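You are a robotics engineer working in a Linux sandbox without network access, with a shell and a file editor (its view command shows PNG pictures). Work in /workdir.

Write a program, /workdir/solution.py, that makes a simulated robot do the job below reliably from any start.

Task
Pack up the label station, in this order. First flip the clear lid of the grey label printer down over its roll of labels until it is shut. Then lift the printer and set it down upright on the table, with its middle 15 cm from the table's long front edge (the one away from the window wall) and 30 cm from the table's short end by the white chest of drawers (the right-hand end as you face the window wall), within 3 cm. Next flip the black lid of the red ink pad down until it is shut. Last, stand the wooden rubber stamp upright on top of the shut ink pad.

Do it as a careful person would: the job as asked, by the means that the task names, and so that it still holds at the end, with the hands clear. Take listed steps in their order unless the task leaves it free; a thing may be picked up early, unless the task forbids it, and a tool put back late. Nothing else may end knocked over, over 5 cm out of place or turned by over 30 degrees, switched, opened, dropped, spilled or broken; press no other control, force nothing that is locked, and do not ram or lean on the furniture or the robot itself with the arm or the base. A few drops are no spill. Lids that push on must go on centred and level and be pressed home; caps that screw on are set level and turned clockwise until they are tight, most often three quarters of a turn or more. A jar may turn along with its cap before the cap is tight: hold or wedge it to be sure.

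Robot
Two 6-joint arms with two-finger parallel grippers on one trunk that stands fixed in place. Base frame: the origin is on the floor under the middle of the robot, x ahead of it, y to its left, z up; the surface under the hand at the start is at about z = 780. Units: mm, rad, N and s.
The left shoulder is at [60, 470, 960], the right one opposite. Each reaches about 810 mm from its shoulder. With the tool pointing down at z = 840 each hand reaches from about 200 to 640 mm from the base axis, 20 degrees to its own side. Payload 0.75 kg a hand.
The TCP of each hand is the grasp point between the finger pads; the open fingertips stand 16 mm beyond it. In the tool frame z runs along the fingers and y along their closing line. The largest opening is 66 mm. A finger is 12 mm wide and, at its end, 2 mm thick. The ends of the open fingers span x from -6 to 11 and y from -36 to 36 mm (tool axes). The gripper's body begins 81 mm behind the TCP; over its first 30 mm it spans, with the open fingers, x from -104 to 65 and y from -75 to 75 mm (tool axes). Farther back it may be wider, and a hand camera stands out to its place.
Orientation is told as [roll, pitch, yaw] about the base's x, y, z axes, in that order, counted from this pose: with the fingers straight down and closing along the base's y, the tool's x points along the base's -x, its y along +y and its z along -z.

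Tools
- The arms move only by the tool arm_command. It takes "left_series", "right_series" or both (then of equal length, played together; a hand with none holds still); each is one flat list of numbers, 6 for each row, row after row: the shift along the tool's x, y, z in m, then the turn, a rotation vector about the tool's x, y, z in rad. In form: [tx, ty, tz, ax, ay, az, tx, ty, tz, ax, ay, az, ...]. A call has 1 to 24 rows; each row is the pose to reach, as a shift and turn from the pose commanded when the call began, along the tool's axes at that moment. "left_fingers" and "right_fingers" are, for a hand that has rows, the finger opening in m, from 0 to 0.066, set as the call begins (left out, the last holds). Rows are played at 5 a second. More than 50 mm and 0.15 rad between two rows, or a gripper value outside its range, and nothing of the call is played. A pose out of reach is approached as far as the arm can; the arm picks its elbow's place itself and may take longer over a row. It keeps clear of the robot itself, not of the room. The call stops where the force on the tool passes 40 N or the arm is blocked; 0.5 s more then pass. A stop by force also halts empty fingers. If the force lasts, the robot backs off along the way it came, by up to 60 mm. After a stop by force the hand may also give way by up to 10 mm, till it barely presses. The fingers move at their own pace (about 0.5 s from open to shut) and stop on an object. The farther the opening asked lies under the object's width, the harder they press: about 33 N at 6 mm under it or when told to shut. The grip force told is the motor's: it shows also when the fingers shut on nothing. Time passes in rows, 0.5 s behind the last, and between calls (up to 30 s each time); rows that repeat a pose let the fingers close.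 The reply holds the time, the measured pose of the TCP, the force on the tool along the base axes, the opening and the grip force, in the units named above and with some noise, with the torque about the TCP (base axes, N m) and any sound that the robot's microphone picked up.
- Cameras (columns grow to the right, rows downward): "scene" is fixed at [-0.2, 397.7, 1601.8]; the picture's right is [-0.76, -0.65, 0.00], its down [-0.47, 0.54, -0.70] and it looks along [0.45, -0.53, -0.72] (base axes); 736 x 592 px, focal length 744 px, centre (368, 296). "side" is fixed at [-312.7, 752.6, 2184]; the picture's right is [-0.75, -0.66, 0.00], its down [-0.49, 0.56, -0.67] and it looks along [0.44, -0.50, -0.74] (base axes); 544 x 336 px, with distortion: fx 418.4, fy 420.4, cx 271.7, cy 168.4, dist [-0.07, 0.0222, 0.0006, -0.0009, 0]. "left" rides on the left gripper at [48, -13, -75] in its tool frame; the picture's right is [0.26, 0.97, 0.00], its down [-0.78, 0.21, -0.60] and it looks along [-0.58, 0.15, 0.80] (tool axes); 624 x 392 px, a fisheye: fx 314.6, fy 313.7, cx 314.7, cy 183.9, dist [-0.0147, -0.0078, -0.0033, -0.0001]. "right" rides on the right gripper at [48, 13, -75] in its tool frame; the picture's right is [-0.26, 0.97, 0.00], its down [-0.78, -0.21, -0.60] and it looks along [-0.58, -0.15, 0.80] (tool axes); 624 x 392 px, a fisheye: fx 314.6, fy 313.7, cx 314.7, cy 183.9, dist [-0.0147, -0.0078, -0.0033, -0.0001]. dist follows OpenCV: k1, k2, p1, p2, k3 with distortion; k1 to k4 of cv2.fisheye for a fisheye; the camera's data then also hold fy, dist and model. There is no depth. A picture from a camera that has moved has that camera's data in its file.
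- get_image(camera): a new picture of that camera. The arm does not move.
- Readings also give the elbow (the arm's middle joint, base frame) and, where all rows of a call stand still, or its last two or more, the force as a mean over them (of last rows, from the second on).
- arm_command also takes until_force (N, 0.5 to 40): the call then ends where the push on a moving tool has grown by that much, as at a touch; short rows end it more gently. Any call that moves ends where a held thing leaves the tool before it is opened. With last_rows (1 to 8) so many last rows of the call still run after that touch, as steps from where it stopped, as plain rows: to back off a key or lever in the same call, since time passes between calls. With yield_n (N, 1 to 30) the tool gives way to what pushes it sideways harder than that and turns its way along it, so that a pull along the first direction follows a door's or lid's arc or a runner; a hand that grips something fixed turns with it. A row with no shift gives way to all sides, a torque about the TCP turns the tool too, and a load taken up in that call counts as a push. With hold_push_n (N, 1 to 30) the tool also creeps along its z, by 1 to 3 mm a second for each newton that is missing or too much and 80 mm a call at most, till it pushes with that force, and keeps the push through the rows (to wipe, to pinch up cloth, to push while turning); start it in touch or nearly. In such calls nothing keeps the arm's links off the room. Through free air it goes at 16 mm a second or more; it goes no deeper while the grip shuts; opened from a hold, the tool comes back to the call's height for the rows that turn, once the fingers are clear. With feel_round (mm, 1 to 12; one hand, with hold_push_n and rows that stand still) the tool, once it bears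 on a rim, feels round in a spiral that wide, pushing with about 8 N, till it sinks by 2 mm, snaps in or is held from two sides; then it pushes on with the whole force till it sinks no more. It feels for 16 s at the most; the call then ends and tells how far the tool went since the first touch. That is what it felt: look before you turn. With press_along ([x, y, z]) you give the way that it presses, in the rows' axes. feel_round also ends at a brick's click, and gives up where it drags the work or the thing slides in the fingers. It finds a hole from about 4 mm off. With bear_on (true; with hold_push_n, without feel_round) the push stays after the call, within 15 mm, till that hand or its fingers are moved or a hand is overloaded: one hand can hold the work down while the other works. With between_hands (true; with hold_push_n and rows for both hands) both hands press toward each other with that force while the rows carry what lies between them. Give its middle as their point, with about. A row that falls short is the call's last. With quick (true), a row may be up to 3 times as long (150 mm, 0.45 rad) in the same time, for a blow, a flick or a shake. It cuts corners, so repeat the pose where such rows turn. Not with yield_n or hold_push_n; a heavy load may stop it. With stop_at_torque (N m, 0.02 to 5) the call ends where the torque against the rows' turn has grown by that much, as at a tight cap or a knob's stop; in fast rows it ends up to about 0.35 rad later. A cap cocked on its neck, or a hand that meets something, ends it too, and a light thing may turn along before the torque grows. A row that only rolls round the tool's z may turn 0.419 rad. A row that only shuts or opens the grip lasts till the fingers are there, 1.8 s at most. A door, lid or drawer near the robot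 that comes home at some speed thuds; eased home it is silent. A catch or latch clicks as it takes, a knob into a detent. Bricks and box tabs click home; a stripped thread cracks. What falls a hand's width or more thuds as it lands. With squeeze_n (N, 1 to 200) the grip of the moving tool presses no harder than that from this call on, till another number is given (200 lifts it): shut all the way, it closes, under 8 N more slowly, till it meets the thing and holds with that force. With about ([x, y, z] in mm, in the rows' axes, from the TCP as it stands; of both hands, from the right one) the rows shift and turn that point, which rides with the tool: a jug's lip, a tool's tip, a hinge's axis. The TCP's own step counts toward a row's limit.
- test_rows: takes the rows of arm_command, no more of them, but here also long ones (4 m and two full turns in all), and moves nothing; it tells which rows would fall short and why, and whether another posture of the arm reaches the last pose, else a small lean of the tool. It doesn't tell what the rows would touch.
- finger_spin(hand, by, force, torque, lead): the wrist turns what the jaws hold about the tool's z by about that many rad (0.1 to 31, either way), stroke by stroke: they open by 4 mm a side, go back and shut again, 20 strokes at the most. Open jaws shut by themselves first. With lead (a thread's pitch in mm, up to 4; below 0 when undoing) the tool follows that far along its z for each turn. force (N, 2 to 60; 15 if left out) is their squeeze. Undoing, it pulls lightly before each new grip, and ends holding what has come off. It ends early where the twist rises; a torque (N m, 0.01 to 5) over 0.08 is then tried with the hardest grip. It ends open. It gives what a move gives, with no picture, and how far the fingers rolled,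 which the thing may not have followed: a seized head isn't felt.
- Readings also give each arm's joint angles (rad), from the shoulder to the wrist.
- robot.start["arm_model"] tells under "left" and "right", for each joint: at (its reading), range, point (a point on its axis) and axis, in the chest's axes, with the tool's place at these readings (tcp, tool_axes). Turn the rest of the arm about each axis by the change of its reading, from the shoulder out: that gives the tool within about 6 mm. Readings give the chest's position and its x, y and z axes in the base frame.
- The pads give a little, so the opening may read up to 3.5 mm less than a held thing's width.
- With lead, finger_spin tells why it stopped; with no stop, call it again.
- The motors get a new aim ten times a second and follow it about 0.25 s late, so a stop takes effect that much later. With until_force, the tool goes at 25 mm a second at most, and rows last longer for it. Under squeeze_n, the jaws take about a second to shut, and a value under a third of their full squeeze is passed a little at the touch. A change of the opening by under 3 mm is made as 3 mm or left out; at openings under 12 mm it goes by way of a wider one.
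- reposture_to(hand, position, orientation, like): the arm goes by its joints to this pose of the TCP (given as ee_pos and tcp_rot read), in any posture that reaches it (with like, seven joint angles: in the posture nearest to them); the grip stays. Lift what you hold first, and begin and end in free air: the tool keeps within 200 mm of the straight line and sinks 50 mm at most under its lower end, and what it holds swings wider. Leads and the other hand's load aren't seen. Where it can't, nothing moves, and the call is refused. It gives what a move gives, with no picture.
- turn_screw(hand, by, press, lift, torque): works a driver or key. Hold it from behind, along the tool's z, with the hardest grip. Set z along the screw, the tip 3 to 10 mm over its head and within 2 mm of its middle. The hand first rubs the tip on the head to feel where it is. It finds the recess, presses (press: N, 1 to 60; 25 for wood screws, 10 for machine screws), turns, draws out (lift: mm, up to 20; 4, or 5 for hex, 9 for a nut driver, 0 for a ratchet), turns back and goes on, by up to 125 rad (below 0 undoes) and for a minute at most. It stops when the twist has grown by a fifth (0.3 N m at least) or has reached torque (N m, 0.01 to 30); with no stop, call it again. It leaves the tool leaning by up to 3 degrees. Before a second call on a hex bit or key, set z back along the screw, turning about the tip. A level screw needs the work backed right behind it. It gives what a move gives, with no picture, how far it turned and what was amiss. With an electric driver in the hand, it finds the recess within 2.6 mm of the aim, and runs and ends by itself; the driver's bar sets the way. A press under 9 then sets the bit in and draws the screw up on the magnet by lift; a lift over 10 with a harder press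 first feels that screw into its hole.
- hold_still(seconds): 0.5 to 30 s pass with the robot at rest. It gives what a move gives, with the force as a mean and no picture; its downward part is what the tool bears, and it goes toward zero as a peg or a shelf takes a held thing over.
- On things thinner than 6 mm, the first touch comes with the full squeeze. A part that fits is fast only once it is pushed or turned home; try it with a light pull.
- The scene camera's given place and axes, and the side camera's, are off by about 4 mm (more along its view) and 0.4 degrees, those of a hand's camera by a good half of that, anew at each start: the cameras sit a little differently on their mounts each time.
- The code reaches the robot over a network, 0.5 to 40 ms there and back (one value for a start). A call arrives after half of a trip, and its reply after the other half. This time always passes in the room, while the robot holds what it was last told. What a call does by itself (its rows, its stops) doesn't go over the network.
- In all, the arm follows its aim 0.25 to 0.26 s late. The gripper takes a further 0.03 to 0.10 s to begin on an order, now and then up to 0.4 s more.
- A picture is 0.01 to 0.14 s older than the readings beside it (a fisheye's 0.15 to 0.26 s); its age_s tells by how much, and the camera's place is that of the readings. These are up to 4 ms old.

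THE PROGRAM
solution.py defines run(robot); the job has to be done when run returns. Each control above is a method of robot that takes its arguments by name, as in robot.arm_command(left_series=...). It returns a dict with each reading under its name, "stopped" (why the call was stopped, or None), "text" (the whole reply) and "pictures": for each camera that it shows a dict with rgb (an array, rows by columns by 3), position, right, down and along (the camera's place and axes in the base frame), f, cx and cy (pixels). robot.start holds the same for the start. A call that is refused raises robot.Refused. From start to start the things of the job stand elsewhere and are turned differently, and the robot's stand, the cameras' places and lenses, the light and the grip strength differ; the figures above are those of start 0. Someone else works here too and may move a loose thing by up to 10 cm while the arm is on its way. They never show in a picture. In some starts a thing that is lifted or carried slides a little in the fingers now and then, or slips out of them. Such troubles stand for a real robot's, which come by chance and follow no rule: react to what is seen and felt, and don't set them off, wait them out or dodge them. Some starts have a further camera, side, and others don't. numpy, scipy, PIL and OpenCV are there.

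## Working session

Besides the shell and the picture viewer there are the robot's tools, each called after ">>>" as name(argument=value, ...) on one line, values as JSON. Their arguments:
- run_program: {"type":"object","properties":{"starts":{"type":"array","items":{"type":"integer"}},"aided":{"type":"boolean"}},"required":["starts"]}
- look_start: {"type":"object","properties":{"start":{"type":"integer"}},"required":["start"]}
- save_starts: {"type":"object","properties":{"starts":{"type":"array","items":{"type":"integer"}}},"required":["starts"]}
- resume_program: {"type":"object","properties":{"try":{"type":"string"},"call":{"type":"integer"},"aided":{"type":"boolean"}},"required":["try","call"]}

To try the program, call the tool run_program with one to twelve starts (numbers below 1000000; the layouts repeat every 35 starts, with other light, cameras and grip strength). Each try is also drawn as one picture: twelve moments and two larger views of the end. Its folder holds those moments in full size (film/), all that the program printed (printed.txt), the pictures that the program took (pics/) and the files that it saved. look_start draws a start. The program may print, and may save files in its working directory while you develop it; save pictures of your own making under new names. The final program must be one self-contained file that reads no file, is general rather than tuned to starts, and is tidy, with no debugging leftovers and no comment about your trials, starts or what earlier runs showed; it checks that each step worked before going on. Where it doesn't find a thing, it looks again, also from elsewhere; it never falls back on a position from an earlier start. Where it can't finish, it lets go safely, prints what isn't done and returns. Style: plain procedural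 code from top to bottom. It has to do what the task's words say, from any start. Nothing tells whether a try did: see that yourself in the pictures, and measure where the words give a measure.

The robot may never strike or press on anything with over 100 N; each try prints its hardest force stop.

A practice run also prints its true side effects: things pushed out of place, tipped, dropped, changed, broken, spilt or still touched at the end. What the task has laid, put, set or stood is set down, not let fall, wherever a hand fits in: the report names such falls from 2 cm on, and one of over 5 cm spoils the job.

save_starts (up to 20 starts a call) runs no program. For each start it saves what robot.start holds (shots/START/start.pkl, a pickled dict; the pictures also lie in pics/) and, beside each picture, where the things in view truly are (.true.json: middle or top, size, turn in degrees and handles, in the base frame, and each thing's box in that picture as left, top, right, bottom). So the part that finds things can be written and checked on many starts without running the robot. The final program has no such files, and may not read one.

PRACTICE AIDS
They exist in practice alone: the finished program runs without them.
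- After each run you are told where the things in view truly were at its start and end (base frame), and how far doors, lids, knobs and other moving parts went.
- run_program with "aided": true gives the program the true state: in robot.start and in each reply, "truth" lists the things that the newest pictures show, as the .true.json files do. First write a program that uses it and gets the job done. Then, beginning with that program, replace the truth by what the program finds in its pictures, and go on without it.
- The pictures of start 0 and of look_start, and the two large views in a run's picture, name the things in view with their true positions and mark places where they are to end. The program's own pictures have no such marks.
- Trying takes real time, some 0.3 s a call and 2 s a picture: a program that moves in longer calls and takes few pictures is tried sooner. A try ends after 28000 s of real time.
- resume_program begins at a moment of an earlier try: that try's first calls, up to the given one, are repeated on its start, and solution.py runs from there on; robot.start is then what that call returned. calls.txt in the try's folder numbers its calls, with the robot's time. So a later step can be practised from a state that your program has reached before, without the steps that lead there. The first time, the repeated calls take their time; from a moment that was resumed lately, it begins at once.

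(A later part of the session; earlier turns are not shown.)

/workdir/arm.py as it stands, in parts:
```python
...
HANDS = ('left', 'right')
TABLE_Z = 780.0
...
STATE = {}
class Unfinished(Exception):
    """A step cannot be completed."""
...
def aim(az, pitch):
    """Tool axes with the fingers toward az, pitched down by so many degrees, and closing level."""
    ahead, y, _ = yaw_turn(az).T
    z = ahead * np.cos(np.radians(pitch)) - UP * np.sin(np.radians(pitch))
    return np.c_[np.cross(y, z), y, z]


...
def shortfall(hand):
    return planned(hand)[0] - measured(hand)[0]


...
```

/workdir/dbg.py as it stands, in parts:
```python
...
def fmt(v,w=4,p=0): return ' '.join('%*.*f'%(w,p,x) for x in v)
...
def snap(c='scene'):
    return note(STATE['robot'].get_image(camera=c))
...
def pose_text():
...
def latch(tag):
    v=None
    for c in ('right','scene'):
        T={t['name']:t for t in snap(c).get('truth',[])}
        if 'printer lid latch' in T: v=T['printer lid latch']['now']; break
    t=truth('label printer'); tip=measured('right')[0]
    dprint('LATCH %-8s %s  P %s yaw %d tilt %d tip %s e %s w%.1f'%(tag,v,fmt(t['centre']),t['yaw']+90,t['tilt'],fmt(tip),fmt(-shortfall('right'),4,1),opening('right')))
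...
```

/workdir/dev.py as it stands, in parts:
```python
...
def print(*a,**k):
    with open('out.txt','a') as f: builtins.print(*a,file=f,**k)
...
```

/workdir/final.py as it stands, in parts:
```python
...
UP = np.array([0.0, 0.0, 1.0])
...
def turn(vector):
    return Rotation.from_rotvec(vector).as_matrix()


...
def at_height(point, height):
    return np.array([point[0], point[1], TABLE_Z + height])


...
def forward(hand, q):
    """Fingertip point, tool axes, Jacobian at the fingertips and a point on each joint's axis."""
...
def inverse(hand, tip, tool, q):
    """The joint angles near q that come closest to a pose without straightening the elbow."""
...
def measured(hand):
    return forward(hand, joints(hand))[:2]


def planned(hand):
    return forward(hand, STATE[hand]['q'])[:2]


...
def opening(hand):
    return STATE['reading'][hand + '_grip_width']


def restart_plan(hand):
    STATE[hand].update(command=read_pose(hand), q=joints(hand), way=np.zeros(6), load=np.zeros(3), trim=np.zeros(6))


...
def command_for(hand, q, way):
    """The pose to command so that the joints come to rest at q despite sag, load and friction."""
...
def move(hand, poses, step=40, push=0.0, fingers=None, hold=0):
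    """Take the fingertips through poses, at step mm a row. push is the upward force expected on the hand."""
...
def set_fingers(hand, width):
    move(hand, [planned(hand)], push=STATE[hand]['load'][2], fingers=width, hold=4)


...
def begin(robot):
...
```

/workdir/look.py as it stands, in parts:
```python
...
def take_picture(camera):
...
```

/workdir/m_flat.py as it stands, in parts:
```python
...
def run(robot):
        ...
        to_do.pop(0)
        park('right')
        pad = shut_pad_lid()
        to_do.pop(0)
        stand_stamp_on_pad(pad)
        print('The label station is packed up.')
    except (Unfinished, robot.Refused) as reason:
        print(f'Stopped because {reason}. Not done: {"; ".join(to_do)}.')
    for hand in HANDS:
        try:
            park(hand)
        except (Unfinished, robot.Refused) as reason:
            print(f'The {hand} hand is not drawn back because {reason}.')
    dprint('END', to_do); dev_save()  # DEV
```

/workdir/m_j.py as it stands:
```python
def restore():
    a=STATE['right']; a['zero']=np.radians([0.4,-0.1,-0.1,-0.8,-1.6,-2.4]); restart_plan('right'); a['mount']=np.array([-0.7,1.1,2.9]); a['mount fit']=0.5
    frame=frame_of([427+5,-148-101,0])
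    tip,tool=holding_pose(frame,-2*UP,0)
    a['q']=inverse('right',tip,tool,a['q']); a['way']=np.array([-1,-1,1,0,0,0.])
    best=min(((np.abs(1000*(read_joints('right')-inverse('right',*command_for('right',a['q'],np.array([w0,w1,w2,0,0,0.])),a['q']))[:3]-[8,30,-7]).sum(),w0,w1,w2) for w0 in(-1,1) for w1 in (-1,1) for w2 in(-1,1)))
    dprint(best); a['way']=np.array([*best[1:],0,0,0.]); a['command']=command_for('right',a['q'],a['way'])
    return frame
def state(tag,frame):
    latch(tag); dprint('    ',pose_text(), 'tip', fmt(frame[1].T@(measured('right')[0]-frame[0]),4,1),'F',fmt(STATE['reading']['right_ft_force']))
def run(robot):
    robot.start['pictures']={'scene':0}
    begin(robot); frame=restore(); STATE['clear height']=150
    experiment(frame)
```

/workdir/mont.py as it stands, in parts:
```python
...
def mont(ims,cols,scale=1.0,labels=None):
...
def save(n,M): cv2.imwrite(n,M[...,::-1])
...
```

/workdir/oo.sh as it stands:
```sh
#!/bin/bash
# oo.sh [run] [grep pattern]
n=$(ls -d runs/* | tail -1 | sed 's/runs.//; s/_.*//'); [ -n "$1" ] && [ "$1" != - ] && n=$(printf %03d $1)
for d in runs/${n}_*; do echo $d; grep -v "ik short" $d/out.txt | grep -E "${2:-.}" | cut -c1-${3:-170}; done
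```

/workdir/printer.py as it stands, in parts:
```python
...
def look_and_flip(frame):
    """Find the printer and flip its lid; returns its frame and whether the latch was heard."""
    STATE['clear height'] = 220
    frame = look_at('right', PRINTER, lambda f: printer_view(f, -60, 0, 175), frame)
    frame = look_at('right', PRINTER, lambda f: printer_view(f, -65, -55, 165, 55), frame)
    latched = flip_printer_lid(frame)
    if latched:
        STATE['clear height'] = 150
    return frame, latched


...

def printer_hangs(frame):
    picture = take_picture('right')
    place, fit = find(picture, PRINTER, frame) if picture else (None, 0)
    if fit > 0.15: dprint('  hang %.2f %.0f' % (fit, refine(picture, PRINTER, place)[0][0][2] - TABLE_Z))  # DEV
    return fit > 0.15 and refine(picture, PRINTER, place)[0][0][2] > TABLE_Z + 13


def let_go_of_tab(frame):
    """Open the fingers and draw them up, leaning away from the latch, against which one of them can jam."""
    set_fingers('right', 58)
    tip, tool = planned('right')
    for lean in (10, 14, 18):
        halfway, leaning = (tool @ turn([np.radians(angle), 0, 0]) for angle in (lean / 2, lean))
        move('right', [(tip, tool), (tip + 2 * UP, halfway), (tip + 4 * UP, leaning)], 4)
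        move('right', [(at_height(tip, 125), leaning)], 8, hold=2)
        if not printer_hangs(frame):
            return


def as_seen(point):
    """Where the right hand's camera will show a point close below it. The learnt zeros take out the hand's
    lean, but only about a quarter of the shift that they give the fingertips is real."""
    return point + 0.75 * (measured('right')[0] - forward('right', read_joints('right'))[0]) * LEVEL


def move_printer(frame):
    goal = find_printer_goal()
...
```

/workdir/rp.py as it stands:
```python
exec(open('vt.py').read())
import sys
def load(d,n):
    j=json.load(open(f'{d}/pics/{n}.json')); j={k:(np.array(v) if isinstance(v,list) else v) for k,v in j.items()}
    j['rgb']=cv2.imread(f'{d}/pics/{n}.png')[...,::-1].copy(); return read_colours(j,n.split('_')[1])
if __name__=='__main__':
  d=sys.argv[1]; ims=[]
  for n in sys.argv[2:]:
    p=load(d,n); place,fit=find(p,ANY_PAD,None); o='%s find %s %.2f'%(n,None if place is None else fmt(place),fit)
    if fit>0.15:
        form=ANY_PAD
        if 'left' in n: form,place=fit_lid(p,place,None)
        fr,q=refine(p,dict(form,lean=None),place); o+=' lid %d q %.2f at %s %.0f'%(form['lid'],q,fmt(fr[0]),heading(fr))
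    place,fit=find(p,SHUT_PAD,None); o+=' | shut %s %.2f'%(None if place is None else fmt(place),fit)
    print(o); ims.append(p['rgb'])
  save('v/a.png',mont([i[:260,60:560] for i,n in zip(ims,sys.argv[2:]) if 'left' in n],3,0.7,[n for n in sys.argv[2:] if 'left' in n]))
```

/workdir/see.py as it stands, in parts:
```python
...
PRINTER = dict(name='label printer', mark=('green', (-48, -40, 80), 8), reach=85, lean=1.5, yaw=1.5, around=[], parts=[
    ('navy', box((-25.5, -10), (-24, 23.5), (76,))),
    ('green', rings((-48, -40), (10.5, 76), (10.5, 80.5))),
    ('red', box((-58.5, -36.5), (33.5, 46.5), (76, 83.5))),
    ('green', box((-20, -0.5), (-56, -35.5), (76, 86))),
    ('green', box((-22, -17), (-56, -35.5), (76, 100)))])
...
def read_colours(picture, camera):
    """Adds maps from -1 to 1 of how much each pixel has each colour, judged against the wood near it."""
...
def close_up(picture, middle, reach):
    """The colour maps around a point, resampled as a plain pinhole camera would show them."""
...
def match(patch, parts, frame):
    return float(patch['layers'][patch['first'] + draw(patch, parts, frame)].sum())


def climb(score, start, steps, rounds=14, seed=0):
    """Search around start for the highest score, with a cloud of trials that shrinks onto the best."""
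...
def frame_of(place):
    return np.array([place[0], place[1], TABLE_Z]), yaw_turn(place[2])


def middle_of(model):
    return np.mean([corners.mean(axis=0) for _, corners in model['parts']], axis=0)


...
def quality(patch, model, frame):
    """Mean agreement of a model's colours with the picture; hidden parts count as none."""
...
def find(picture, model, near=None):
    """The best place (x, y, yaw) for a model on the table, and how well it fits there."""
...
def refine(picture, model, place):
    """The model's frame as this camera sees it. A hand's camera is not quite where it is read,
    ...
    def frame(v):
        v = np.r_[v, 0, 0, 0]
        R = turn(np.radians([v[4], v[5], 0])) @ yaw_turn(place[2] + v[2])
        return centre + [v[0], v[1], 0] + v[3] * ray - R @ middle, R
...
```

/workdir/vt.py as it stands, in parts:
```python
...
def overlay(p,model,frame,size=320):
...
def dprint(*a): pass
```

```bash
cd /workdir && ./oo.sh - . 200; python3 - <<'E'
exec(open('/workdir/rp.py').read().split("if __name__")[0])
d='runs/100_start5094'
ns=[f.split('/')[-1][:-4] for f in sorted(glob.glob(d+'/pics/*.png'))]; print(ns)
ims=[(255*(cv2.imread(f'{d}/pics/{n}.png')[...,::-1]/255.)**0.6).astype(np.uint8) for n in ns if 'left' in n][-2:]
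R=[(255*(cv2.imread(f'{d}/pics/{n}.png')[...,::-1]/255.)**0.6).astype(np.uint8) for n in ns if 'right' in n][-4:]
R=[cv2.resize(r[60:230,90:360],None,fx=2.3,fy=2.3,interpolation=cv2.INTER_CUBIC) for r in R]
save('v/a.png',mont(R+ims,2,1))
E
```

```text
runs/100_start5094
(np.float64(12.19119214941357), -1, -1, 1)
LATCH held     -0.0  P  422 -247  822 yaw 0 tilt 2 tip  428 -249  865 e -2.7 -1.0  1.9 w47.6
      P  422 -247  822 yaw 0 tilt 2 FL,FR,RL,RR   5  -1   5  -1 tip -4.2 -0.0 84.9 F    7    8    6
LATCH open     0.0  P  422 -250  820 yaw 2 tilt 1 tip  428 -245  866 e -2.5  2.8  2.5 w56.8
      P  422 -250  820 yaw 2 tilt 1 FL,FR,RL,RR   1  -1   1  -1 tip -4.0  3.8 85.6 F    4    7   -1
LATCH lean     -0.0  P  422 -250  825 yaw 1 tilt 6 tip  429 -242  869 e -1.8  6.2  1.7 w57.4
      P  422 -250  825 yaw 1 tilt 6 FL,FR,RL,RR  -2  11  -2  11 tip -3.3  7.2 88.8 F  -14   -8   -0
LATCH up       0.1  P  421 -272  842 yaw 0 tilt 21 tip  426 -249  888 e -4.9 -0.7 -16.6 w57.2
      P  421 -272  842 yaw 0 tilt 21 FL,FR,RL,RR  -1  46   5  51 tip -6.4  0.3 108.4 F    2    3  -23
['042_right', '043_scene', '045_right', '046_scene', '048_right', '049_scene', '051_right', '052_scene', '054_left', '057_left']
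```

View /workdir/v/a.png

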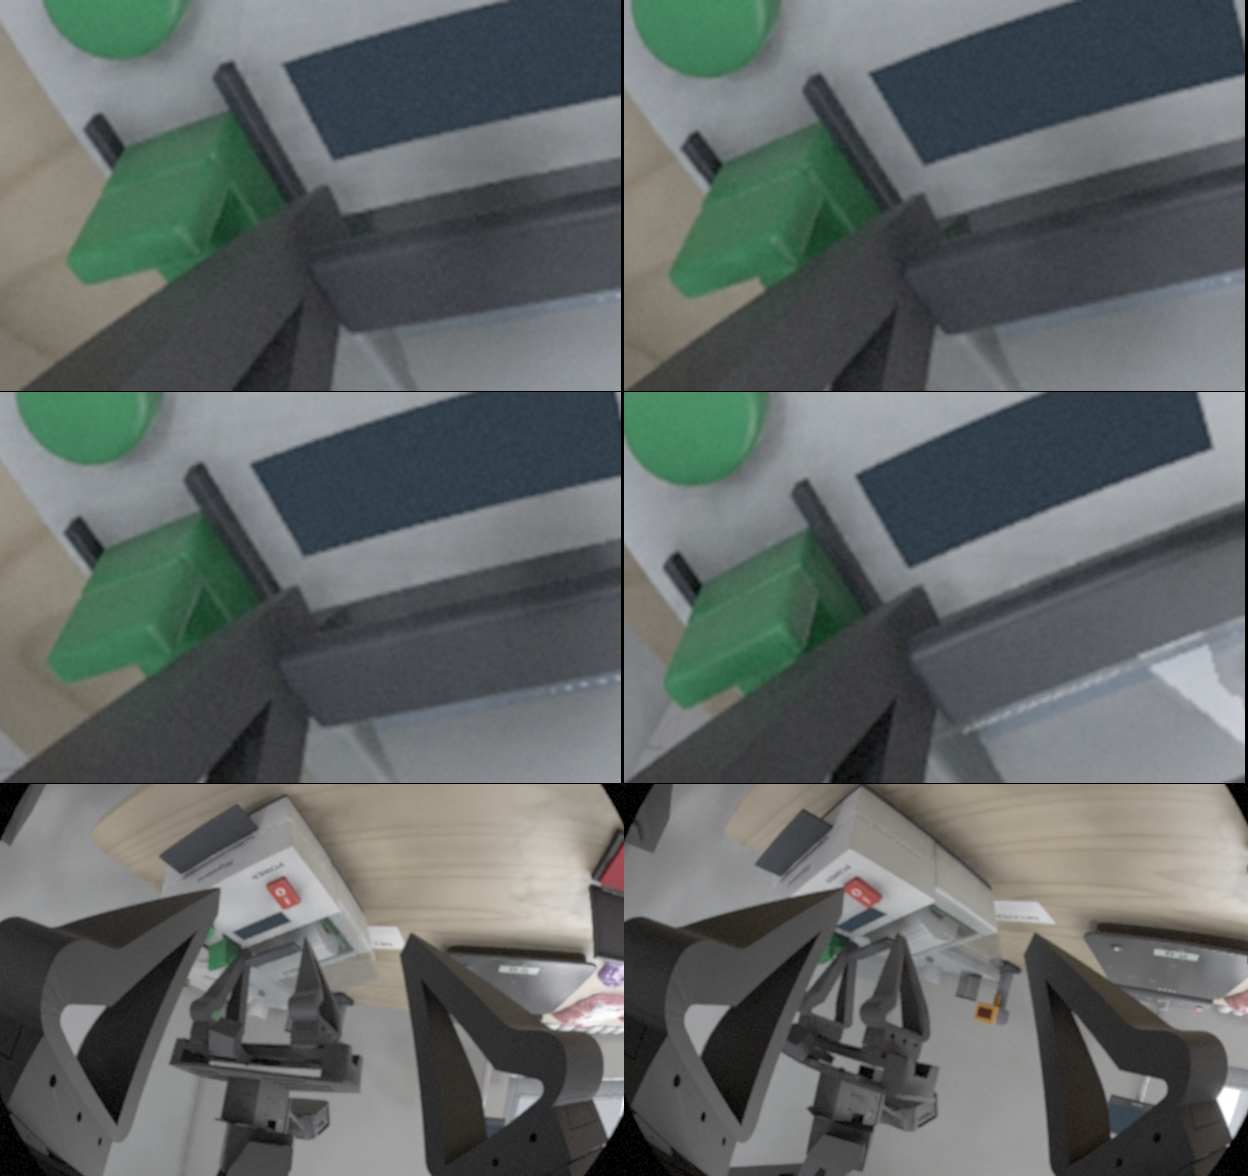

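```bash
cd /workdir && cat > m_k.py <<'E'
def experiment(frame):
    set_fingers('right', 54)
    tip, tool = planned('right')
    for k,(pitch,up) in enumerate(((20,4),(0,6),(20,8),(0,10))):
        T=turn(np.radians(pitch)*frame[1][:,1])@tool
        move('right', [(tip+up*UP+[0,3,0], T)], 4,hold=1); dprint(k,pose_text(),fmt(frame[1].T@(measured('right')[0]-frame[0]),4,1),fmt(measured('right')[1][:,2],4,2))
    move('right', [(at_height(tip, 125), T)], 8, hold=2); state('up',frame)
E
./mk2.sh see.py look.py table.py printer.py pad.py m_j.py m_k.py && python3 -c "import solution"
```

```text
(no output)
```

>>> resume_program(try="099_start5094", call=31, aided=true)

```text
start 5094: the program ran to its end; ended at 69 s after 12 calls; force stops 0; side effects: none; picture: runs/101_start5094/film.png
truly, at the start (base frame, mm): printer lid middle [569.0, -147.0, 890.0], turned to 105.0 degrees (shut 0.0, open 105.0); label printer middle [421.0, -147.0, 820.0], turned -90.0 degrees; sorting table top [706.0, 258.0, 780.0], turned -90.0 degrees; ink pad lid middle [484.0, 85.0, 822.0], turned to 100.3 degrees (shut 0.0, open 178.0); rubber stamp middle [414.0, 391.0, 819.0], turned -75.0 degrees; ink pad middle [436.0, 93.0, 787.0], turned -100.0 degrees; printer power switch middle [372.0, -107.0, 859.0], turned to -12.0 degrees (shut -12.0, open 12.0); print key middle [373.0, -187.0, 858.0], slid to -0.0 (shut 0.0, open 3.0); printer lid latch middle [408.0, -192.0, 864.0], slid to -0.0 (shut 0.0, open 6.0); label roll middle [465.0, -147.0, 828.0], turned 0.0 degrees
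truly, at the end (base frame, mm): printer lid middle [482.0, -247.0, 868.0], turned to -0.0 degrees (shut 0.0, open 105.0); label printer middle [427.0, -248.0, 820.0], turned -89.0 degrees; sorting table top [706.0, 258.0, 780.0], turned -90.0 degrees; ink pad lid middle [484.0, 85.0, 822.0], turned to 100.3 degrees (shut 0.0, open 178.0); rubber stamp middle [414.0, 391.0, 819.0], turned -75.0 degrees; ink pad middle [436.0, 93.0, 787.0], turned -100.0 degrees; printer lid latch middle [415.0, -294.0, 864.0], slid to -0.0 (shut 0.0, open 6.0); printer power switch middle [377.0, -209.0, 859.0], turned to -12.0 degrees (shut -12.0, open 12.0); print key middle [380.0, -289.0, 858.0], slid to -0.0 (shut 0.0, open 3.0); label roll middle [471.0, -244.0, 828.0], turned 1.0 degrees; delivery card middle [630.0, -260.0, 780.0], turned -90.0 degrees; parcel scale tare button middle [655.0, -101.0, 809.0], slid to -0.0 (shut 0.0, open 2.0); parcel scale middle [770.0, -20.0, 794.0], turned -90.0 degrees
truly, parts that move: printer lid turns from 0 (shut) to 105 (open) degrees: 105 at the start, -0 to 105 on the way, -0 at the end; ink pad lid turns from 0 (shut) to 178 (open) degrees: 100.3 at the start, 100.3 to 100.3 on the way, 100.3 at the end; printer power switch turns from -12 (shut) to 12 (open) degrees: -12 at the start, -12 to -12 on the way, -12 at the end; print key slides from 0 (shut) to 3 (open) mm: -0 at the start, -0 to -0 on the way, -0 at the end; printer lid latch slides from 0 (shut) to 6 (open) mm: -0 at the start, -0 to 0.7 on the way, -0 at the end; parcel scale tare button slides from 0 (shut) to 2 (open) mm: -0 at the start, -0 to -0 on the way, -0 at the end
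```

```bash
cd /workdir && ./oo.sh - . 200
```

```text
runs/101_start5094
(np.float64(12.19119214941357), -1, -1, 1)
0  P  426 -249  825 yaw 1 tilt 3 FL,FR,RL,RR   8  10  -1   0 -1.3  4.4 91.8 -0.15 0.01 -0.99
1  P  427 -248  820 yaw 1 tilt 0 FL,FR,RL,RR  -0  -0  -0  -0 -0.9  1.9 87.9 0.19 0.00 -0.98
2  P  427 -248  820 yaw 1 tilt 0 FL,FR,RL,RR  -0  -0  -0  -0 -1.2  2.8 91.1 -0.15 -0.00 -0.99
3  P  427 -248  820 yaw 1 tilt 0 FL,FR,RL,RR  -0  -0  -0  -0 -1.1  2.6 90.4 0.19 0.00 -0.98
LATCH up       -0.0  P  427 -248  820 yaw 1 tilt 0 tip  430 -248  904 e -0.4  0.5 -1.0 w53.6
      P  427 -248  820 yaw 1 tilt 0 FL,FR,RL,RR  -0  -0  -0  -0 tip -1.9  1.5 124.0 F    2    2   -9
```

```bash
cd /workdir && grep -l 'hang 0.25 21' runs/*/out.txt; grep -l 'LATCH roll' runs/*/out.txt; grep -B6 -A6 'hang 0.25 21' runs/*/out.txt | cut -c1-190; for f in $(grep -l 'LATCH roll' runs/*/out.txt); do echo $f; cat $f | cut -c1-150 | tail -5; head -3 $(dirname $f)/calls.txt; wc -l $(dirname $f)/calls.txt; done
```

```text
runs/099_start5098/out.txt
runs/073_start5001/out.txt
runs/099_start5098/out.txt-    ->  429 -280 2
runs/099_start5098/out.txt-down   t 74 tip   -5   -3   94 d395 e -3  -4   3 F  2   3  25 lag -1 -25 -17 w58.5 g1 
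runs/099_start5098/out.txt-shut   t 78 tip   -5    1   82 d392 e -3  -1  -3 F  2   3   9 lag  5 -12 -11 w47.4 g24 
runs/099_start5098/out.txt-hop r 415 way    6  -19    0 of    6  -19    0 roll 0
runs/099_start5098/out.txt-leg    t 84 tip   -0  -20  118 d402 e -4  -1  -9 F 17   8 -16 lag  3  54   3 w48.5 g24 
runs/099_start5098/out.txt-leg    t 89 tip    8  -38   93 d387 e  5 -19  10 F-10 -18  26 lag-34 -46  -9 w48.8 g24 
runs/099_start5098/out.txt:  hang 0.25 21
runs/099_start5098/out.txt-  hang 0.58 -0
runs/099_start5098/out.txt-  mount right  1.1  1.0  1.2 0.42
runs/099_start5098/out.txt-  t101 right printer q0.78 at  428 -343  781 yaw    0 lean 0.2 zero  0.2 -0.2 -0.2  1.3 -1.2 -0.3
runs/099_start5098/out.txt-    ->  427 -343 -0
runs/099_start5098/out.txt-  mount right  1.7  1.0  1.1 0.44
runs/099_start5098/out.txt-  t104 right printer q0.77 at  427 -343  780 yaw    0 lean 0.4 zero  0.2 -0.2 -0.2  1.3 -1.1 -0.3
runs/073_start5001/out.txt
1 1    6    5   10
LATCH open     0.1  P  386 -204  820 yaw 0 tilt 0 tip  377 -191  867 e -3.4  2.2  3.7 w57.5
LATCH roll     -0.0  P  386 -204  820 yaw 0 tilt 0 tip  379 -195  866 e -1.2 -1.3 -1.3 w58.2
LATCH end      -0.0  P  386 -204  820 yaw 0 tilt 0 tip  378 -193  895 e -2.8  0.1 -2.6 w58.2
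 P  386 -204  820 yaw 0 tilt 0 FL,FR,RL,RR   0   0   0   0
1 3.2 s arm_command
2 3.2 s get_image
3 5.7 s arm_command
72 runs/073_start5001/calls.txt
```

```bash
cd /workdir && grep -v mount runs/099_start5098/out.txt | sed -n 1,36p | cut -c1-150; sed -n 38,52p runs/099_start5098/calls.txt | tr '\n' ';'; echo; tail -16 runs/073_start5001/calls.txt | tr '\n' ';'; ls -d runs/07[0-4]*
```

```text
  t  3 scene printer q0.68 at  442 -168  780 yaw    0 lean 0.0
  t  6 right printer q0.75 at  435 -182  776 yaw   -0 lean 1.3 zero  0.0  0.0  0.0  0.0  0.0  0.0
    ->  439 -175 0
  t 10 right printer q0.67 at  439 -178  778 yaw   -0 lean 2.2 zero  0.1 -0.2 -0.1  0.2 -0.8 -0.3
    ->  437 -171 -0
  >> ['heard: click']
click3 t 20 tip   23  -32  105 d369 e  1   3   6 F  2  -1  13 lag  1 -16  -8 w0.0 g18 
  goal  433 -304  780 -1.0
  goal  434 -306  780 -1.0
  t 33 right printer q0.74 at  435 -170  781 yaw   -0 lean 0.6 zero  0.1 -0.3 -0.2  1.1 -1.0 -0.4
    ->  436 -168 -0
down   t 39 tip   -5   -3   90 d464 e -3  -4  -1 F  4   5  12 lag  2 -15 -11 w58.1 g0 
shut   t 44 tip   -5    0   84 d462 e -4  -1  -1 F  5   8  10 lag  7 -16 -10 w48.1 g24 
hop r 482 way   -2 -105    0 of   -2 -131    0 roll 21
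leg    t 53 tip   -6  -67  126 d480 e -3  -1   1 F  7   7  -7 lag  3  27 -10 w48.1 g24 
leg    t 60 tip   -8 -109   85 d400 e -5  -6   2 F  8   7  12 lag  3   5 -13 w47.4 g22 
  hang 0.61 2
  t 68 right printer q0.74 at  430 -280  781 yaw    2 lean 0.4 zero  0.1 -0.2 -0.2  1.2 -1.2 -0.3
    ->  429 -280 2
down   t 74 tip   -5   -3   94 d395 e -3  -4   3 F  2   3  25 lag -1 -25 -17 w58.5 g1 
shut   t 78 tip   -5    1   82 d392 e -3  -1  -3 F  2   3   9 lag  5 -12 -11 w47.4 g24 
hop r 415 way    6  -19    0 of    6  -19    0 roll 0
leg    t 84 tip   -0  -20  118 d402 e -4  -1  -9 F 17   8 -16 lag  3  54   3 w48.5 g24 
leg    t 89 tip    8  -38   93 d387 e  5 -19  10 F-10 -18  26 lag-34 -46  -9 w48.8 g24 
  hang 0.25 21
  hang 0.58 -0
  t101 right printer q0.78 at  428 -343  781 yaw    0 lean 0.2 zero  0.2 -0.2 -0.2  1.3 -1.2 -0.3
    ->  427 -343 -0
  t104 right printer q0.77 at  427 -343  780 yaw    0 lean 0.4 zero  0.2 -0.2 -0.2  1.3 -1.1 -0.3
    ->  428 -343 0
down   t110 tip   -5   -3   94 d368 e -3  -4   3 F -2   0  20 lag -3 -26 -13 w58.1 g1 
shut   t114 tip   -5    1   84 d366 e -4  -0  -1 F -1   2   8 lag  4 -15 -10 w48.1 g24 
hop r 390 way    8   43    0 of    8   43    0 roll 0
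leg    t120 tip    2   39  127 d403 e -5  -5  -0 F-16  -9 -13 lag -8   3  21 w48.1 g24 
leg    t125 tip    1   38   83 d388 e -6  -6   0 F -3  -2  16 lag -5 -21  -7 w47.7 g24 
  hang 0.60 0
38 67.5 s arm_command;39 67.5 s get_image;40 69.3 s arm_command;41 70.2 s arm_command;42 71.1 s arm_command;43 72.0 s arm_command;44 73.5 s arm_command;45 75.2 s arm_command;46 76.7 s arm_command;47 78.4 s arm_command;48 79.6 s arm_command;49 82.6 s arm_command;50 83.8 s arm_command;51 86.4 s arm_command;52 88.1 s arm_command;
57 93.0 s arm_command;58 94.6 s arm_command;59 96.3 s arm_command;60 97.5 s arm_command;61 100.1 s arm_command;62 101.1 s arm_command;63 103.7 s arm_command;64 105.4 s arm_command;65 106.2 s arm_command;66 107.7 s arm_command;67 107.7 s get_image;68 109.2 s arm_command;69 109.2 s get_image;70 110.6 s arm_command;71 110.7 s get_image;72 110.7 s get_image;runs/070_start5001
runs/071_start5001
runs/072_start5001
runs/073_start5001
runs/074_start5011
```

```bash
cd /workdir && python3 - <<'E'
s=open('printer.py').read()
a=s.index('def printer_hangs'); b=s.index('def as_seen')
s=s[:a]+'''def printer_hangs(frame):
    """Whether the raised hand is weighed down or its camera shows the printer off the table."""
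    picture = take_picture('right')
    place, fit = find(picture, PRINTER, frame) if picture else (None, 0)
    dprint('  hang %.2f %.0f short %.1f' % (fit, refine(picture, PRINTER, place)[0][0][2] - TABLE_Z if fit > 0.15 else -99, shortfall('right')[2]))  # DEV
    return shortfall('right')[2] > 9 or (fit > 0.15 and refine(picture, PRINTER, place)[0][0][2] > TABLE_Z + 13)


def let_go_of_tab(frame):
    """Open the fingers and draw them up. One of them can be wedged between the tab and the latch,
    so they first rock to and fro and lean away from the latch."""
    set_fingers('right', 56)
    tip, tool = planned('right')
    pose = lambda up, rock, lean: (tip + up * UP, tool @ turn(np.radians([lean, rock, 0])))
    for rocks in (1, 2, 3, 4):
        move('right', [pose(0, 0, 0)] + [pose(3, 20, 0), pose(4, 0, 0)] * rocks + [pose(6, 0, 10)], 4)
        if 'T' in STATE: dprint('rocked', pose_text())  # DEV
        move('right', [pose(TABLE_Z + 125 - tip[2], 0, 10)], 8, hold=2)
        if not printer_hangs(frame):
            return
    move('right', [pose(0, 0, 0)], 4)
    STATE['free hands'] = ['left']
    raise Unfinished('a finger is wedged in the printer')


'''+s[b:]
open('printer.py','w').write(s)
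s=open('arm.py').read()
s=s.replace("    STATE['clear height'] = 220\n    dev_reply","    STATE.update({'clear height': 220, 'free hands': HANDS})\n    dev_reply")
open('arm.py','w').write(s)
for f in ('main.py','m_flat.py'):
    s=open(f).read()
    s=s.replace("    for hand in HANDS:\n        try:","    for hand in STATE['free hands']:\n        try:")
    open(f,'w').write(s)
E
cat > m_k.py <<'E'
def experiment(frame):
    snap(); dprint(pose_text())
    let_go_of_tab(frame); state('end',frame)
E
python3 - <<'E'
exec(open('/workdir/vt.py').read())
T=aim(0,79); print((T@turn(np.radians([0,20,0])))[:,2], (turn(np.radians([0,20,0]))@T)[:,2])
E
./mk2.sh see.py look.py table.py printer.py pad.py m_j.py m_k.py && python3 -c "import solution"
```

```text
[-0.2  0.  -1. ] [-0.2  0.  -1. ]
```

>>> resume_program(try="099_start5094", call=31, aided=true)

```text
start 5094: the program crashed; ended at 98 s after 23 calls; force stops 0; side effects: printer lid is still touched; printer latch is still touched; picture: runs/102_start5094/film.png
truly, at the start (base frame, mm): printer lid middle [569.0, -147.0, 890.0], turned to 105.0 degrees (shut 0.0, open 105.0); label printer middle [421.0, -147.0, 820.0], turned -90.0 degrees; sorting table top [706.0, 258.0, 780.0], turned -90.0 degrees; ink pad lid middle [484.0, 85.0, 822.0], turned to 100.3 degrees (shut 0.0, open 178.0); rubber stamp middle [414.0, 391.0, 819.0], turned -75.0 degrees; ink pad middle [436.0, 93.0, 787.0], turned -100.0 degrees; printer power switch middle [372.0, -107.0, 859.0], turned to -12.0 degrees (shut -12.0, open 12.0); print key middle [373.0, -187.0, 858.0], slid to -0.0 (shut 0.0, open 3.0); printer lid latch middle [408.0, -192.0, 864.0], slid to -0.0 (shut 0.0, open 6.0); label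 roll middle [465.0, -147.0, 828.0], turned 0.0 degrees
truly, at the end (base frame, mm): printer lid middle [482.0, -265.0, 874.0], turned to -0.0 degrees (shut 0.0, open 105.0); label printer middle [427.0, -272.0, 827.0], turned -89.0 degrees; sorting table top [706.0, 258.0, 780.0], turned -90.0 degrees; ink pad lid middle [484.0, 85.0, 822.0], turned to 100.3 degrees (shut 0.0, open 178.0); rubber stamp middle [414.0, 391.0, 819.0], turned -75.0 degrees; ink pad middle [436.0, 93.0, 787.0], turned -100.0 degrees; printer lid latch middle [414.0, -311.0, 877.0], slid to 0.6 (shut 0.0, open 6.0); printer power switch middle [378.0, -228.0, 861.0], turned to -12.0 degrees (shut -12.0, open 12.0); print key middle [379.0, -308.0, 870.0], slid to -0.0 (shut 0.0, open 3.0); label roll middle [488.0, -267.0, 835.0], turned -157.0 degrees; delivery card middle [630.0, -260.0, 780.0], turned -90.0 degrees; parcel scale tare button middle [655.0, -101.0, 809.0], slid to -0.0 (shut 0.0, open 2.0); parcel scale middle [770.0, -20.0, 794.0], turned -90.0 degrees
truly, parts that move: printer lid turns from 0 (shut) to 105 (open) degrees: 105 at the start, -0 to 105 on the way, -0 at the end; ink pad lid turns from 0 (shut) to 178 (open) degrees: 100.3 at the start, 100.3 to 100.3 on the way, 100.3 at the end; printer power switch turns from -12 (shut) to 12 (open) degrees: -12 at the start, -12 to -12 on the way, -12 at the end; print key slides from 0 (shut) to 3 (open) mm: -0 at the start, -0 to -0 on the way, -0 at the end; printer lid latch slides from 0 (shut) to 6 (open) mm: -0 at the start, -0 to 0.6 on the way, 0.6 at the end; parcel scale tare button slides from 0 (shut) to 2 (open) mm: -0 at the start, -0 to -0 on the way, -0 at the end
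Traceback (most recent call last):
  File "solution.py", line 1255, in run
    experiment(frame)
    ~~~~~~~~~~^^^^^^^
  File "solution.py", line 1258, in experiment
    let_go_of_tab(frame); state('end',frame)
    ~~~~~~~~~~~~~^^^^^^^
  File "solution.py", line 963, in let_go_of_tab
    raise Unfinished('a finger is wedged in the printer')
<run_path>.Unfinished: a finger is wedged in the printer
```

```bash
cd /workdir && ./oo.sh - . 200; cat > m_j2.py <<'E'
def restore():
    a=STATE['right']; a['zero']=np.radians([-0.3,-0.2,-0.2,3.6,1.0,1.7]); restart_plan('right')
    tip,tool=measured('right'); a['q']=inverse('right',tip+[3,2,-3],tool,a['q']); a['way']=np.array([0,1,1,0,0,0.])
    a['command']=command_for('right',a['q'],a['way'])
    return frame_of([382,-195,0])
def state(tag,frame):
    latch(tag); dprint('    ',pose_text(), 'tip', fmt(frame[1].T@(measured('right')[0]-frame[0]),4,1),'F',fmt(STATE['reading']['right_ft_force']))
def run(robot):
    robot.start['pictures']={'scene':0}
    begin(robot); frame=restore(); STATE['clear height']=150
    experiment(frame)
E
./mk2.sh see.py look.py table.py printer.py pad.py m_j2.py m_k.py && python3 -c "import solution"
```

```text
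runs/102_start5094
(np.float64(12.19119214941357), -1, -1, 1)
 P  422 -247  822 yaw 0 tilt 2 FL,FR,RL,RR   5  -1   5  -1
rocked  P  422 -250  824 yaw 0 tilt 5 FL,FR,RL,RR  -1   9  -1   9
  hang 0.31 27 short 16.8
rocked  P  425 -255  822 yaw -3 tilt 3 FL,FR,RL,RR  -1   5  -1   5
  hang 0.27 27 short 15.7
rocked  P  426 -254  822 yaw -5 tilt 3 FL,FR,RL,RR  -2   5  -2   5
  hang 0.29 26 short 15.8
rocked  P  427 -253  822 yaw -6 tilt 2 FL,FR,RL,RR  -0   5  -0   5
  hang 0.29 26 short 16.8
```

>>> resume_program(try="073_start5001", call=65, aided=true)

```text
start 5001: the program ran to its end; ended at 113 s after 9 calls; force stops 0; side effects: none; picture: runs/103_start5001/film.png
truly, at the start (base frame, mm): printer lid middle [459.0, -46.0, 890.0], turned to 105.0 degrees (shut 0.0, open 105.0); label printer middle [311.0, -46.0, 820.0], turned -90.0 degrees; sorting table top [656.0, 307.0, 780.0], turned -90.0 degrees; ink pad lid middle [350.0, 58.0, 822.0], turned to 100.3 degrees (shut 0.0, open 178.0); rubber stamp middle [332.0, 274.0, 819.0], turned 99.0 degrees; ink pad middle [358.0, 106.0, 787.0], turned 171.0 degrees; printer lid latch middle [298.0, -91.0, 864.0], slid to -0.0 (shut 0.0, open 6.0); print key middle [263.0, -86.0, 858.0], slid to -0.0 (shut 0.0, open 3.0); printer power switch middle [262.0, -6.0, 859.0], turned to -12.0 degrees (shut -12.0, open 12.0); label roll middle [355.0, -46.0, 828.0], turned 0.0 degrees; parcel scale tare button middle [605.0, -51.0, 809.0], slid to -0.0 (shut 0.0, open 2.0); mailing bag middle [615.0, 291.0, 793.0], turned -164.0 degrees
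truly, at the end (base frame, mm): printer lid middle [441.0, -204.0, 868.0], turned to 0.3 degrees (shut 0.0, open 105.0); label printer middle [386.0, -204.0, 820.0], turned -90.0 degrees; sorting table top [656.0, 307.0, 780.0], turned -90.0 degrees; ink pad lid middle [350.0, 58.0, 822.0], turned to 100.3 degrees (shut 0.0, open 178.0); rubber stamp middle [332.0, 274.0, 819.0], turned 99.0 degrees; ink pad middle [358.0, 106.0, 787.0], turned 171.0 degrees; printer lid latch middle [374.0, -249.0, 864.0], slid to -0.0 (shut 0.0, open 6.0); printer power switch middle [338.0, -164.0, 859.0], turned to -12.0 degrees (shut -12.0, open 12.0); print key middle [338.0, -244.0, 858.0], slid to -0.0 (shut 0.0, open 3.0); label roll middle [447.0, -201.0, 828.0], turned -180.0 degrees; delivery card middle [580.0, -210.0, 780.0], turned -90.0 degrees; parcel scale tare button middle [605.0, -51.0, 809.0], slid to -0.0 (shut 0.0, open 2.0); mailing bag middle [647.0, 525.0, 795.0], turned -70.0 degrees; parcel scale middle [720.0, 30.0, 794.0], turned -90.0 degrees; mailing bag middle [615.0, 291.0, 793.0], turned -164.0 degrees
truly, parts that move: printer lid turns from 0 (shut) to 105 (open) degrees: 105 at the start, -0 to 105 on the way, 0.3 at the end; ink pad lid turns from 0 (shut) to 178 (open) degrees: 100.3 at the start, 100.3 to 100.3 on the way, 100.3 at the end; printer lid latch slides from 0 (shut) to 6 (open) mm: -0 at the start, -0 to 0.8 on the way, -0 at the end; print key slides from 0 (shut) to 3 (open) mm: -0 at the start, -0 to -0 on the way, -0 at the end; printer power switch turns from -12 (shut) to 12 (open) degrees: -12 at the start, -12 to -12 on the way, -12 at the end; parcel scale tare button slides from 0 (shut) to 2 (open) mm: -0 at the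 start, -0 to -0 on the way, -0 at the end
```

```bash
cd /workdir && ./oo.sh - . 200
```

```text
runs/103_start5001
 P  386 -204  820 yaw 0 tilt 0 FL,FR,RL,RR   0   0   0   0
rocked  P  386 -204  820 yaw 0 tilt 0 FL,FR,RL,RR   0   0   0   0
  hang 0.58 -1 short 1.9
LATCH end      -0.0  P  386 -204  820 yaw 0 tilt 0 tip  379 -195  903 e -1.1 -1.4 -1.9 w56.3
      P  386 -204  820 yaw 0 tilt 0 FL,FR,RL,RR   0   0   0   0 tip -2.6  0.1 123.1 F   -0   -0   -9
```

```bash
cd /workdir && cat > q9.py <<'E'
exec(open('/workdir/vt.py').read())
L=pickle.load(open('runs/099_start5094/log.pkl','rb'))
ims=[]
for l in L[5:9]:
    p=read_colours(l['pic'],'right'); tip,tool=forward('right',l['q']['right']+l['zero']['right'])[:2]
    pl,fit=find(p,PRINTER,None)
    # free fit
    parts=PRINTER['parts']; c=frame_of(pl)[0]+frame_of(pl)[1]@middle_of(PRINTER); patch=close_up(p,c,85)
    fr0,_=refine(p,PRINTER,pl)
    F=lambda v:(fr0[0]+fr0[1]@middle_of(PRINTER)+v[:3]-turn(np.radians(v[3:]))@fr0[1]@middle_of(PRINTER),turn(np.radians(v[3:]))@fr0[1])
    v,s=climb(lambda v:match(patch,parts,F(v)),np.zeros(6),(2,2,2,3,3,3),30)
    fr=F(v); w=l['width']['right']
    print('q %.2f'%quality(patch,PRINTER,fr),'tips',fmt(fr[1].T@(tip-tool[:,1]*w/2-fr[0]),5,1),'|',fmt(fr[1].T@(tip+tool[:,1]*w/2-fr[0]),5,1),'z axis',fmt(fr[1].T@tool[:,2],5,2),'y axis',fmt(fr[1].T@tool[:,1],5,2),w)
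    ims.append(overlay(p,PRINTER,fr,420))
save('v/a.png',mont(ims[:3],3))
E
python3 q9.py
```

```text
q 0.79 tips -21.8 -35.4 123.6 | -22.2  30.4 123.4 z axis  0.22 -0.00 -0.98 y axis -0.00  1.00 -0.00 65.8
q 0.68 tips  -2.2 -24.0  83.3 |   1.3  41.7  84.3 z axis  0.15  0.01 -0.99 y axis  0.05  1.00  0.02 65.8
q 0.67 tips  -2.7 -23.7  83.6 |   0.7  42.0  84.8 z axis  0.16  0.01 -0.99 y axis  0.05  1.00  0.02 65.8
q 0.68 tips  -1.8 -24.2  83.4 |   2.1  41.5  84.7 z axis  0.14  0.01 -0.99 y axis  0.06  1.00  0.02 65.8
```

View /workdir/v/a.png

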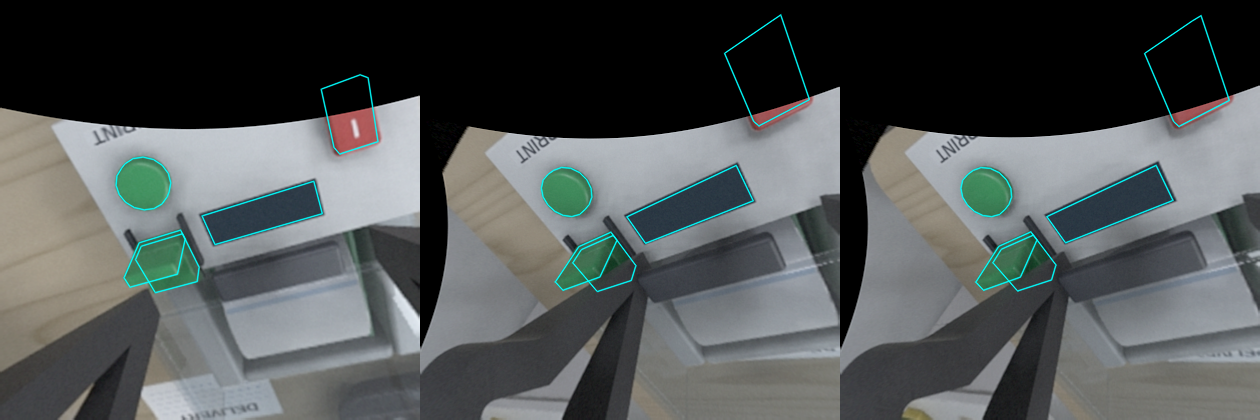

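```bash
cd /workdir && cat >> m_j.py <<'E'
def rel(tag):
    p=take_picture('right'); tip,tool=measured('right')
    T=STATE['T']; t=T['label printer']; c=np.array(t['centre'],float)
    parts=PRINTER['parts']; mid=middle_of(PRINTER)
    R0=aim(0,79); R0=tool@R0.T; o=tip-R0@np.array([-2,1,84.]); c=o+R0@mid; patch=close_up(p,c,85)
    F=lambda v:(c+v[:3]-turn(np.radians(v[3:]))@np.eye(3)@mid,turn(np.radians(v[3:])))
    best=None
    c=tip+np.eye(3)@(mid-[-2,1,84.]); patch=close_up(p,c,95)
    for seed in range(3):
        v,s=climb(lambda v:match(patch,parts,F(v)),np.zeros(6),(5,5,5,6,4,4),28,seed)
        if best is None or s>best[0]: best=s,v
    fr=F(best[1]); w=opening('right')
    dprint('%-8s q %.2f tip %s z %s y %s w%.0f latch %s e %s'%(tag,quality(patch,PRINTER,fr),fmt(fr[1].T@(tip-tool[:,1]*w/2-fr[0]),5,1),fmt((fr[1].T@tool[:,2])[:2],5,2),fmt((fr[1].T@tool[:,1])[:1],5,2),w,T['printer lid latch'].get('now'),fmt(-shortfall('right'),3)),pose_text())
E
cat > m_k.py <<'E'
def experiment(frame):
    snap(); rel('held')
    set_fingers('right', 54); rel('open')
    tip, tool = planned('right')
    pose = lambda y, up, rock, lean: (tip + [0,y,up], tool @ turn(np.radians([lean, rock, 0])))
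    def go(*p): move('right',[pose(*p)],4,hold=1); rel(str(p))
    go(3,0,0,0); go(3,12,0,0); go(0,0,0,0)
    go(0,0,20,0); go(0,12,20,0); go(0,0,20,0); go(0,0,0,0)
    go(0,6,20,0); go(0,10,0,0)
E
./mk2.sh see.py look.py table.py printer.py pad.py m_j.py m_k.py && python3 -c "import solution"
```

```text
(no output)
```

>>> resume_program(try="099_start5094", call=31, aided=true)

```text
start 5094: the program ran to its end; ended at 81 s after 33 calls; force stops 0; side effects: none; picture: runs/104_start5094/film.png
truly, at the start (base frame, mm): printer lid middle [569.0, -147.0, 890.0], turned to 105.0 degrees (shut 0.0, open 105.0); label printer middle [421.0, -147.0, 820.0], turned -90.0 degrees; sorting table top [706.0, 258.0, 780.0], turned -90.0 degrees; ink pad lid middle [484.0, 85.0, 822.0], turned to 100.3 degrees (shut 0.0, open 178.0); rubber stamp middle [414.0, 391.0, 819.0], turned -75.0 degrees; ink pad middle [436.0, 93.0, 787.0], turned -100.0 degrees; printer power switch middle [372.0, -107.0, 859.0], turned to -12.0 degrees (shut -12.0, open 12.0); print key middle [373.0, -187.0, 858.0], slid to -0.0 (shut 0.0, open 3.0); printer lid latch middle [408.0, -192.0, 864.0], slid to -0.0 (shut 0.0, open 6.0); label roll middle [465.0, -147.0, 828.0], turned 0.0 degrees
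truly, at the end (base frame, mm): printer lid middle [480.0, -248.0, 868.0], turned to 0.1 degrees (shut 0.0, open 105.0); label printer middle [426.0, -249.0, 820.0], turned -89.0 degrees; sorting table top [706.0, 258.0, 780.0], turned -90.0 degrees; ink pad lid middle [484.0, 85.0, 822.0], turned to 100.3 degrees (shut 0.0, open 178.0); rubber stamp middle [414.0, 391.0, 819.0], turned -75.0 degrees; ink pad middle [436.0, 93.0, 787.0], turned -100.0 degrees; printer lid latch middle [414.0, -294.0, 864.0], slid to -0.0 (shut 0.0, open 6.0); print key middle [378.0, -290.0, 858.0], slid to -0.0 (shut 0.0, open 3.0); printer power switch middle [376.0, -210.0, 859.0], turned to -12.0 degrees (shut -12.0, open 12.0); label roll middle [470.0, -245.0, 828.0], turned 1.0 degrees; delivery card middle [630.0, -260.0, 780.0], turned -90.0 degrees; parcel scale tare button middle [655.0, -101.0, 809.0], slid to -0.0 (shut 0.0, open 2.0); parcel scale middle [770.0, -20.0, 794.0], turned -90.0 degrees
truly, parts that move: printer lid turns from 0 (shut) to 105 (open) degrees: 105 at the start, -0 to 105 on the way, 0.1 at the end; ink pad lid turns from 0 (shut) to 178 (open) degrees: 100.3 at the start, 100.3 to 100.3 on the way, 100.3 at the end; printer power switch turns from -12 (shut) to 12 (open) degrees: -12 at the start, -12 to -12 on the way, -12 at the end; print key slides from 0 (shut) to 3 (open) mm: -0 at the start, -0 to -0 on the way, -0 at the end; printer lid latch slides from 0 (shut) to 6 (open) mm: -0 at the start, -0 to 0.5 on the way, -0 at the end; parcel scale tare button slides from 0 (shut) to 2 (open) mm: -0 at the start, -0 to -0 on the way, -0 at the end
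```

```bash
cd /workdir && ./oo.sh - . 200
```

```text
runs/104_start5094
(np.float64(12.19119214941357), -1, -1, 1)
held     q 0.60 tip  -1.1 -24.7  82.5 z  0.19 -0.08 y  0.02 w48 latch -0.0 e  -3  -1   2  P  422 -247  822 yaw 0 tilt 3 FL,FR,RL,RR   5  -1   5  -1
open     q 0.58 tip  -0.6 -24.3  83.5 z  0.20  0.02 y  0.03 w53 latch 0.0 e  -3   2   2  P  421 -249  820 yaw 2 tilt 0 FL,FR,RL,RR   1  -1   1  -1
(3, 0, 0, 0) q 0.57 tip  -0.5 -24.1  83.2 z  0.20 -0.01 y  0.04 w53 latch 0.0 e  -3  -0   2  P  421 -248  820 yaw 2 tilt 0 FL,FR,RL,RR  -0  -0  -0  -0
(3, 12, 0, 0) q 0.58 tip  -0.4 -23.9  84.1 z  0.20  0.00 y  0.04 w53 latch -0.0 e  -4  -1  -8  P  420 -250  821 yaw 2 tilt 1 FL,FR,RL,RR   0   3  -1   1
(0, 0, 0, 0) q 0.58 tip  -0.3 -24.7  83.2 z  0.19 -0.02 y  0.04 w54 latch -0.0 e  -3   1   1  P  420 -250  820 yaw 2 tilt 0 FL,FR,RL,RR  -0  -0  -0  -0
(0, 0, 20, 0) q 0.64 tip  -2.8 -23.0  84.1 z -0.07 -0.01 y  0.02 w54 latch -0.0 e   0   4   9  P  425 -248  825 yaw 1 tilt 3 FL,FR,RL,RR  10  10  -2  -2
(0, 12, 20, 0) q 0.64 tip  -3.1 -23.6  84.0 z -0.07 -0.01 y  0.01 w53 latch -0.0 e   0   1  -1  P  424 -250  828 yaw 1 tilt 5 FL,FR,RL,RR  15  15  -2  -2
(0, 0, 20, 0) q 0.64 tip  -3.8 -23.5  83.4 z -0.09 -0.01 y  0.01 w53 latch -0.0 e  -2   1   8  P  423 -250  826 yaw 1 tilt 3 FL,FR,RL,RR  11  11  -1  -1
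(0, 0, 0, 0) q 0.58 tip   0.1 -27.1  82.7 z  0.20 -0.02 y  0.03 w54 latch 0.4 e   2  -1   1  P  426 -249  820 yaw 1 tilt 0 FL,FR,RL,RR  -0  -0  -0  -0
(0, 6, 20, 0) q 0.63 tip  -2.2 -24.5  87.1 z -0.14 -0.01 y  0.01 w54 latch -0.0 e  -2   1   1  P  426 -249  820 yaw 1 tilt 0 FL,FR,RL,RR  -0  -0  -0  -0
(0, 10, 0, 0) q 0.60 tip  -2.2 -26.7  90.2 z  0.18 -0.01 y  0.03 w54 latch -0.0 e  -1  -1  -2  P  426 -249  820 yaw 1 tilt 0 FL,FR,RL,RR  -0  -0  -0  -0
```

```bash
cd /workdir && python3 - <<'E'
s=open('printer.py').read()
s=s.replace("""    set_fingers('right', 56)
""","""    set_fingers('right', 55)
""")
s=s.replace("""    for rocks in (1, 2, 3, 4):
        move('right', [pose(0, 0, 0)] + [pose(3, 20, 0), pose(4, 0, 0)] * rocks + [pose(6, 0, 10)], 4)
""","""    for rock in (21, 24, 27, 30):
        move('right', [pose(0, 0, 0)] + [pose(3, rock, 0)] * 5 + [pose(4, 0, 0)] * 4 + [pose(6, 0, 10)], 4)
""")
open('printer.py','w').write(s)
E
cat > m_k.py <<'E'
def experiment(frame):
    snap(); dprint(pose_text())
    let_go_of_tab(frame); state('end',frame)
E
./mk2.sh see.py look.py table.py printer.py pad.py m_j.py m_k.py && python3 -c "import solution"
```

```text
(no output)
```

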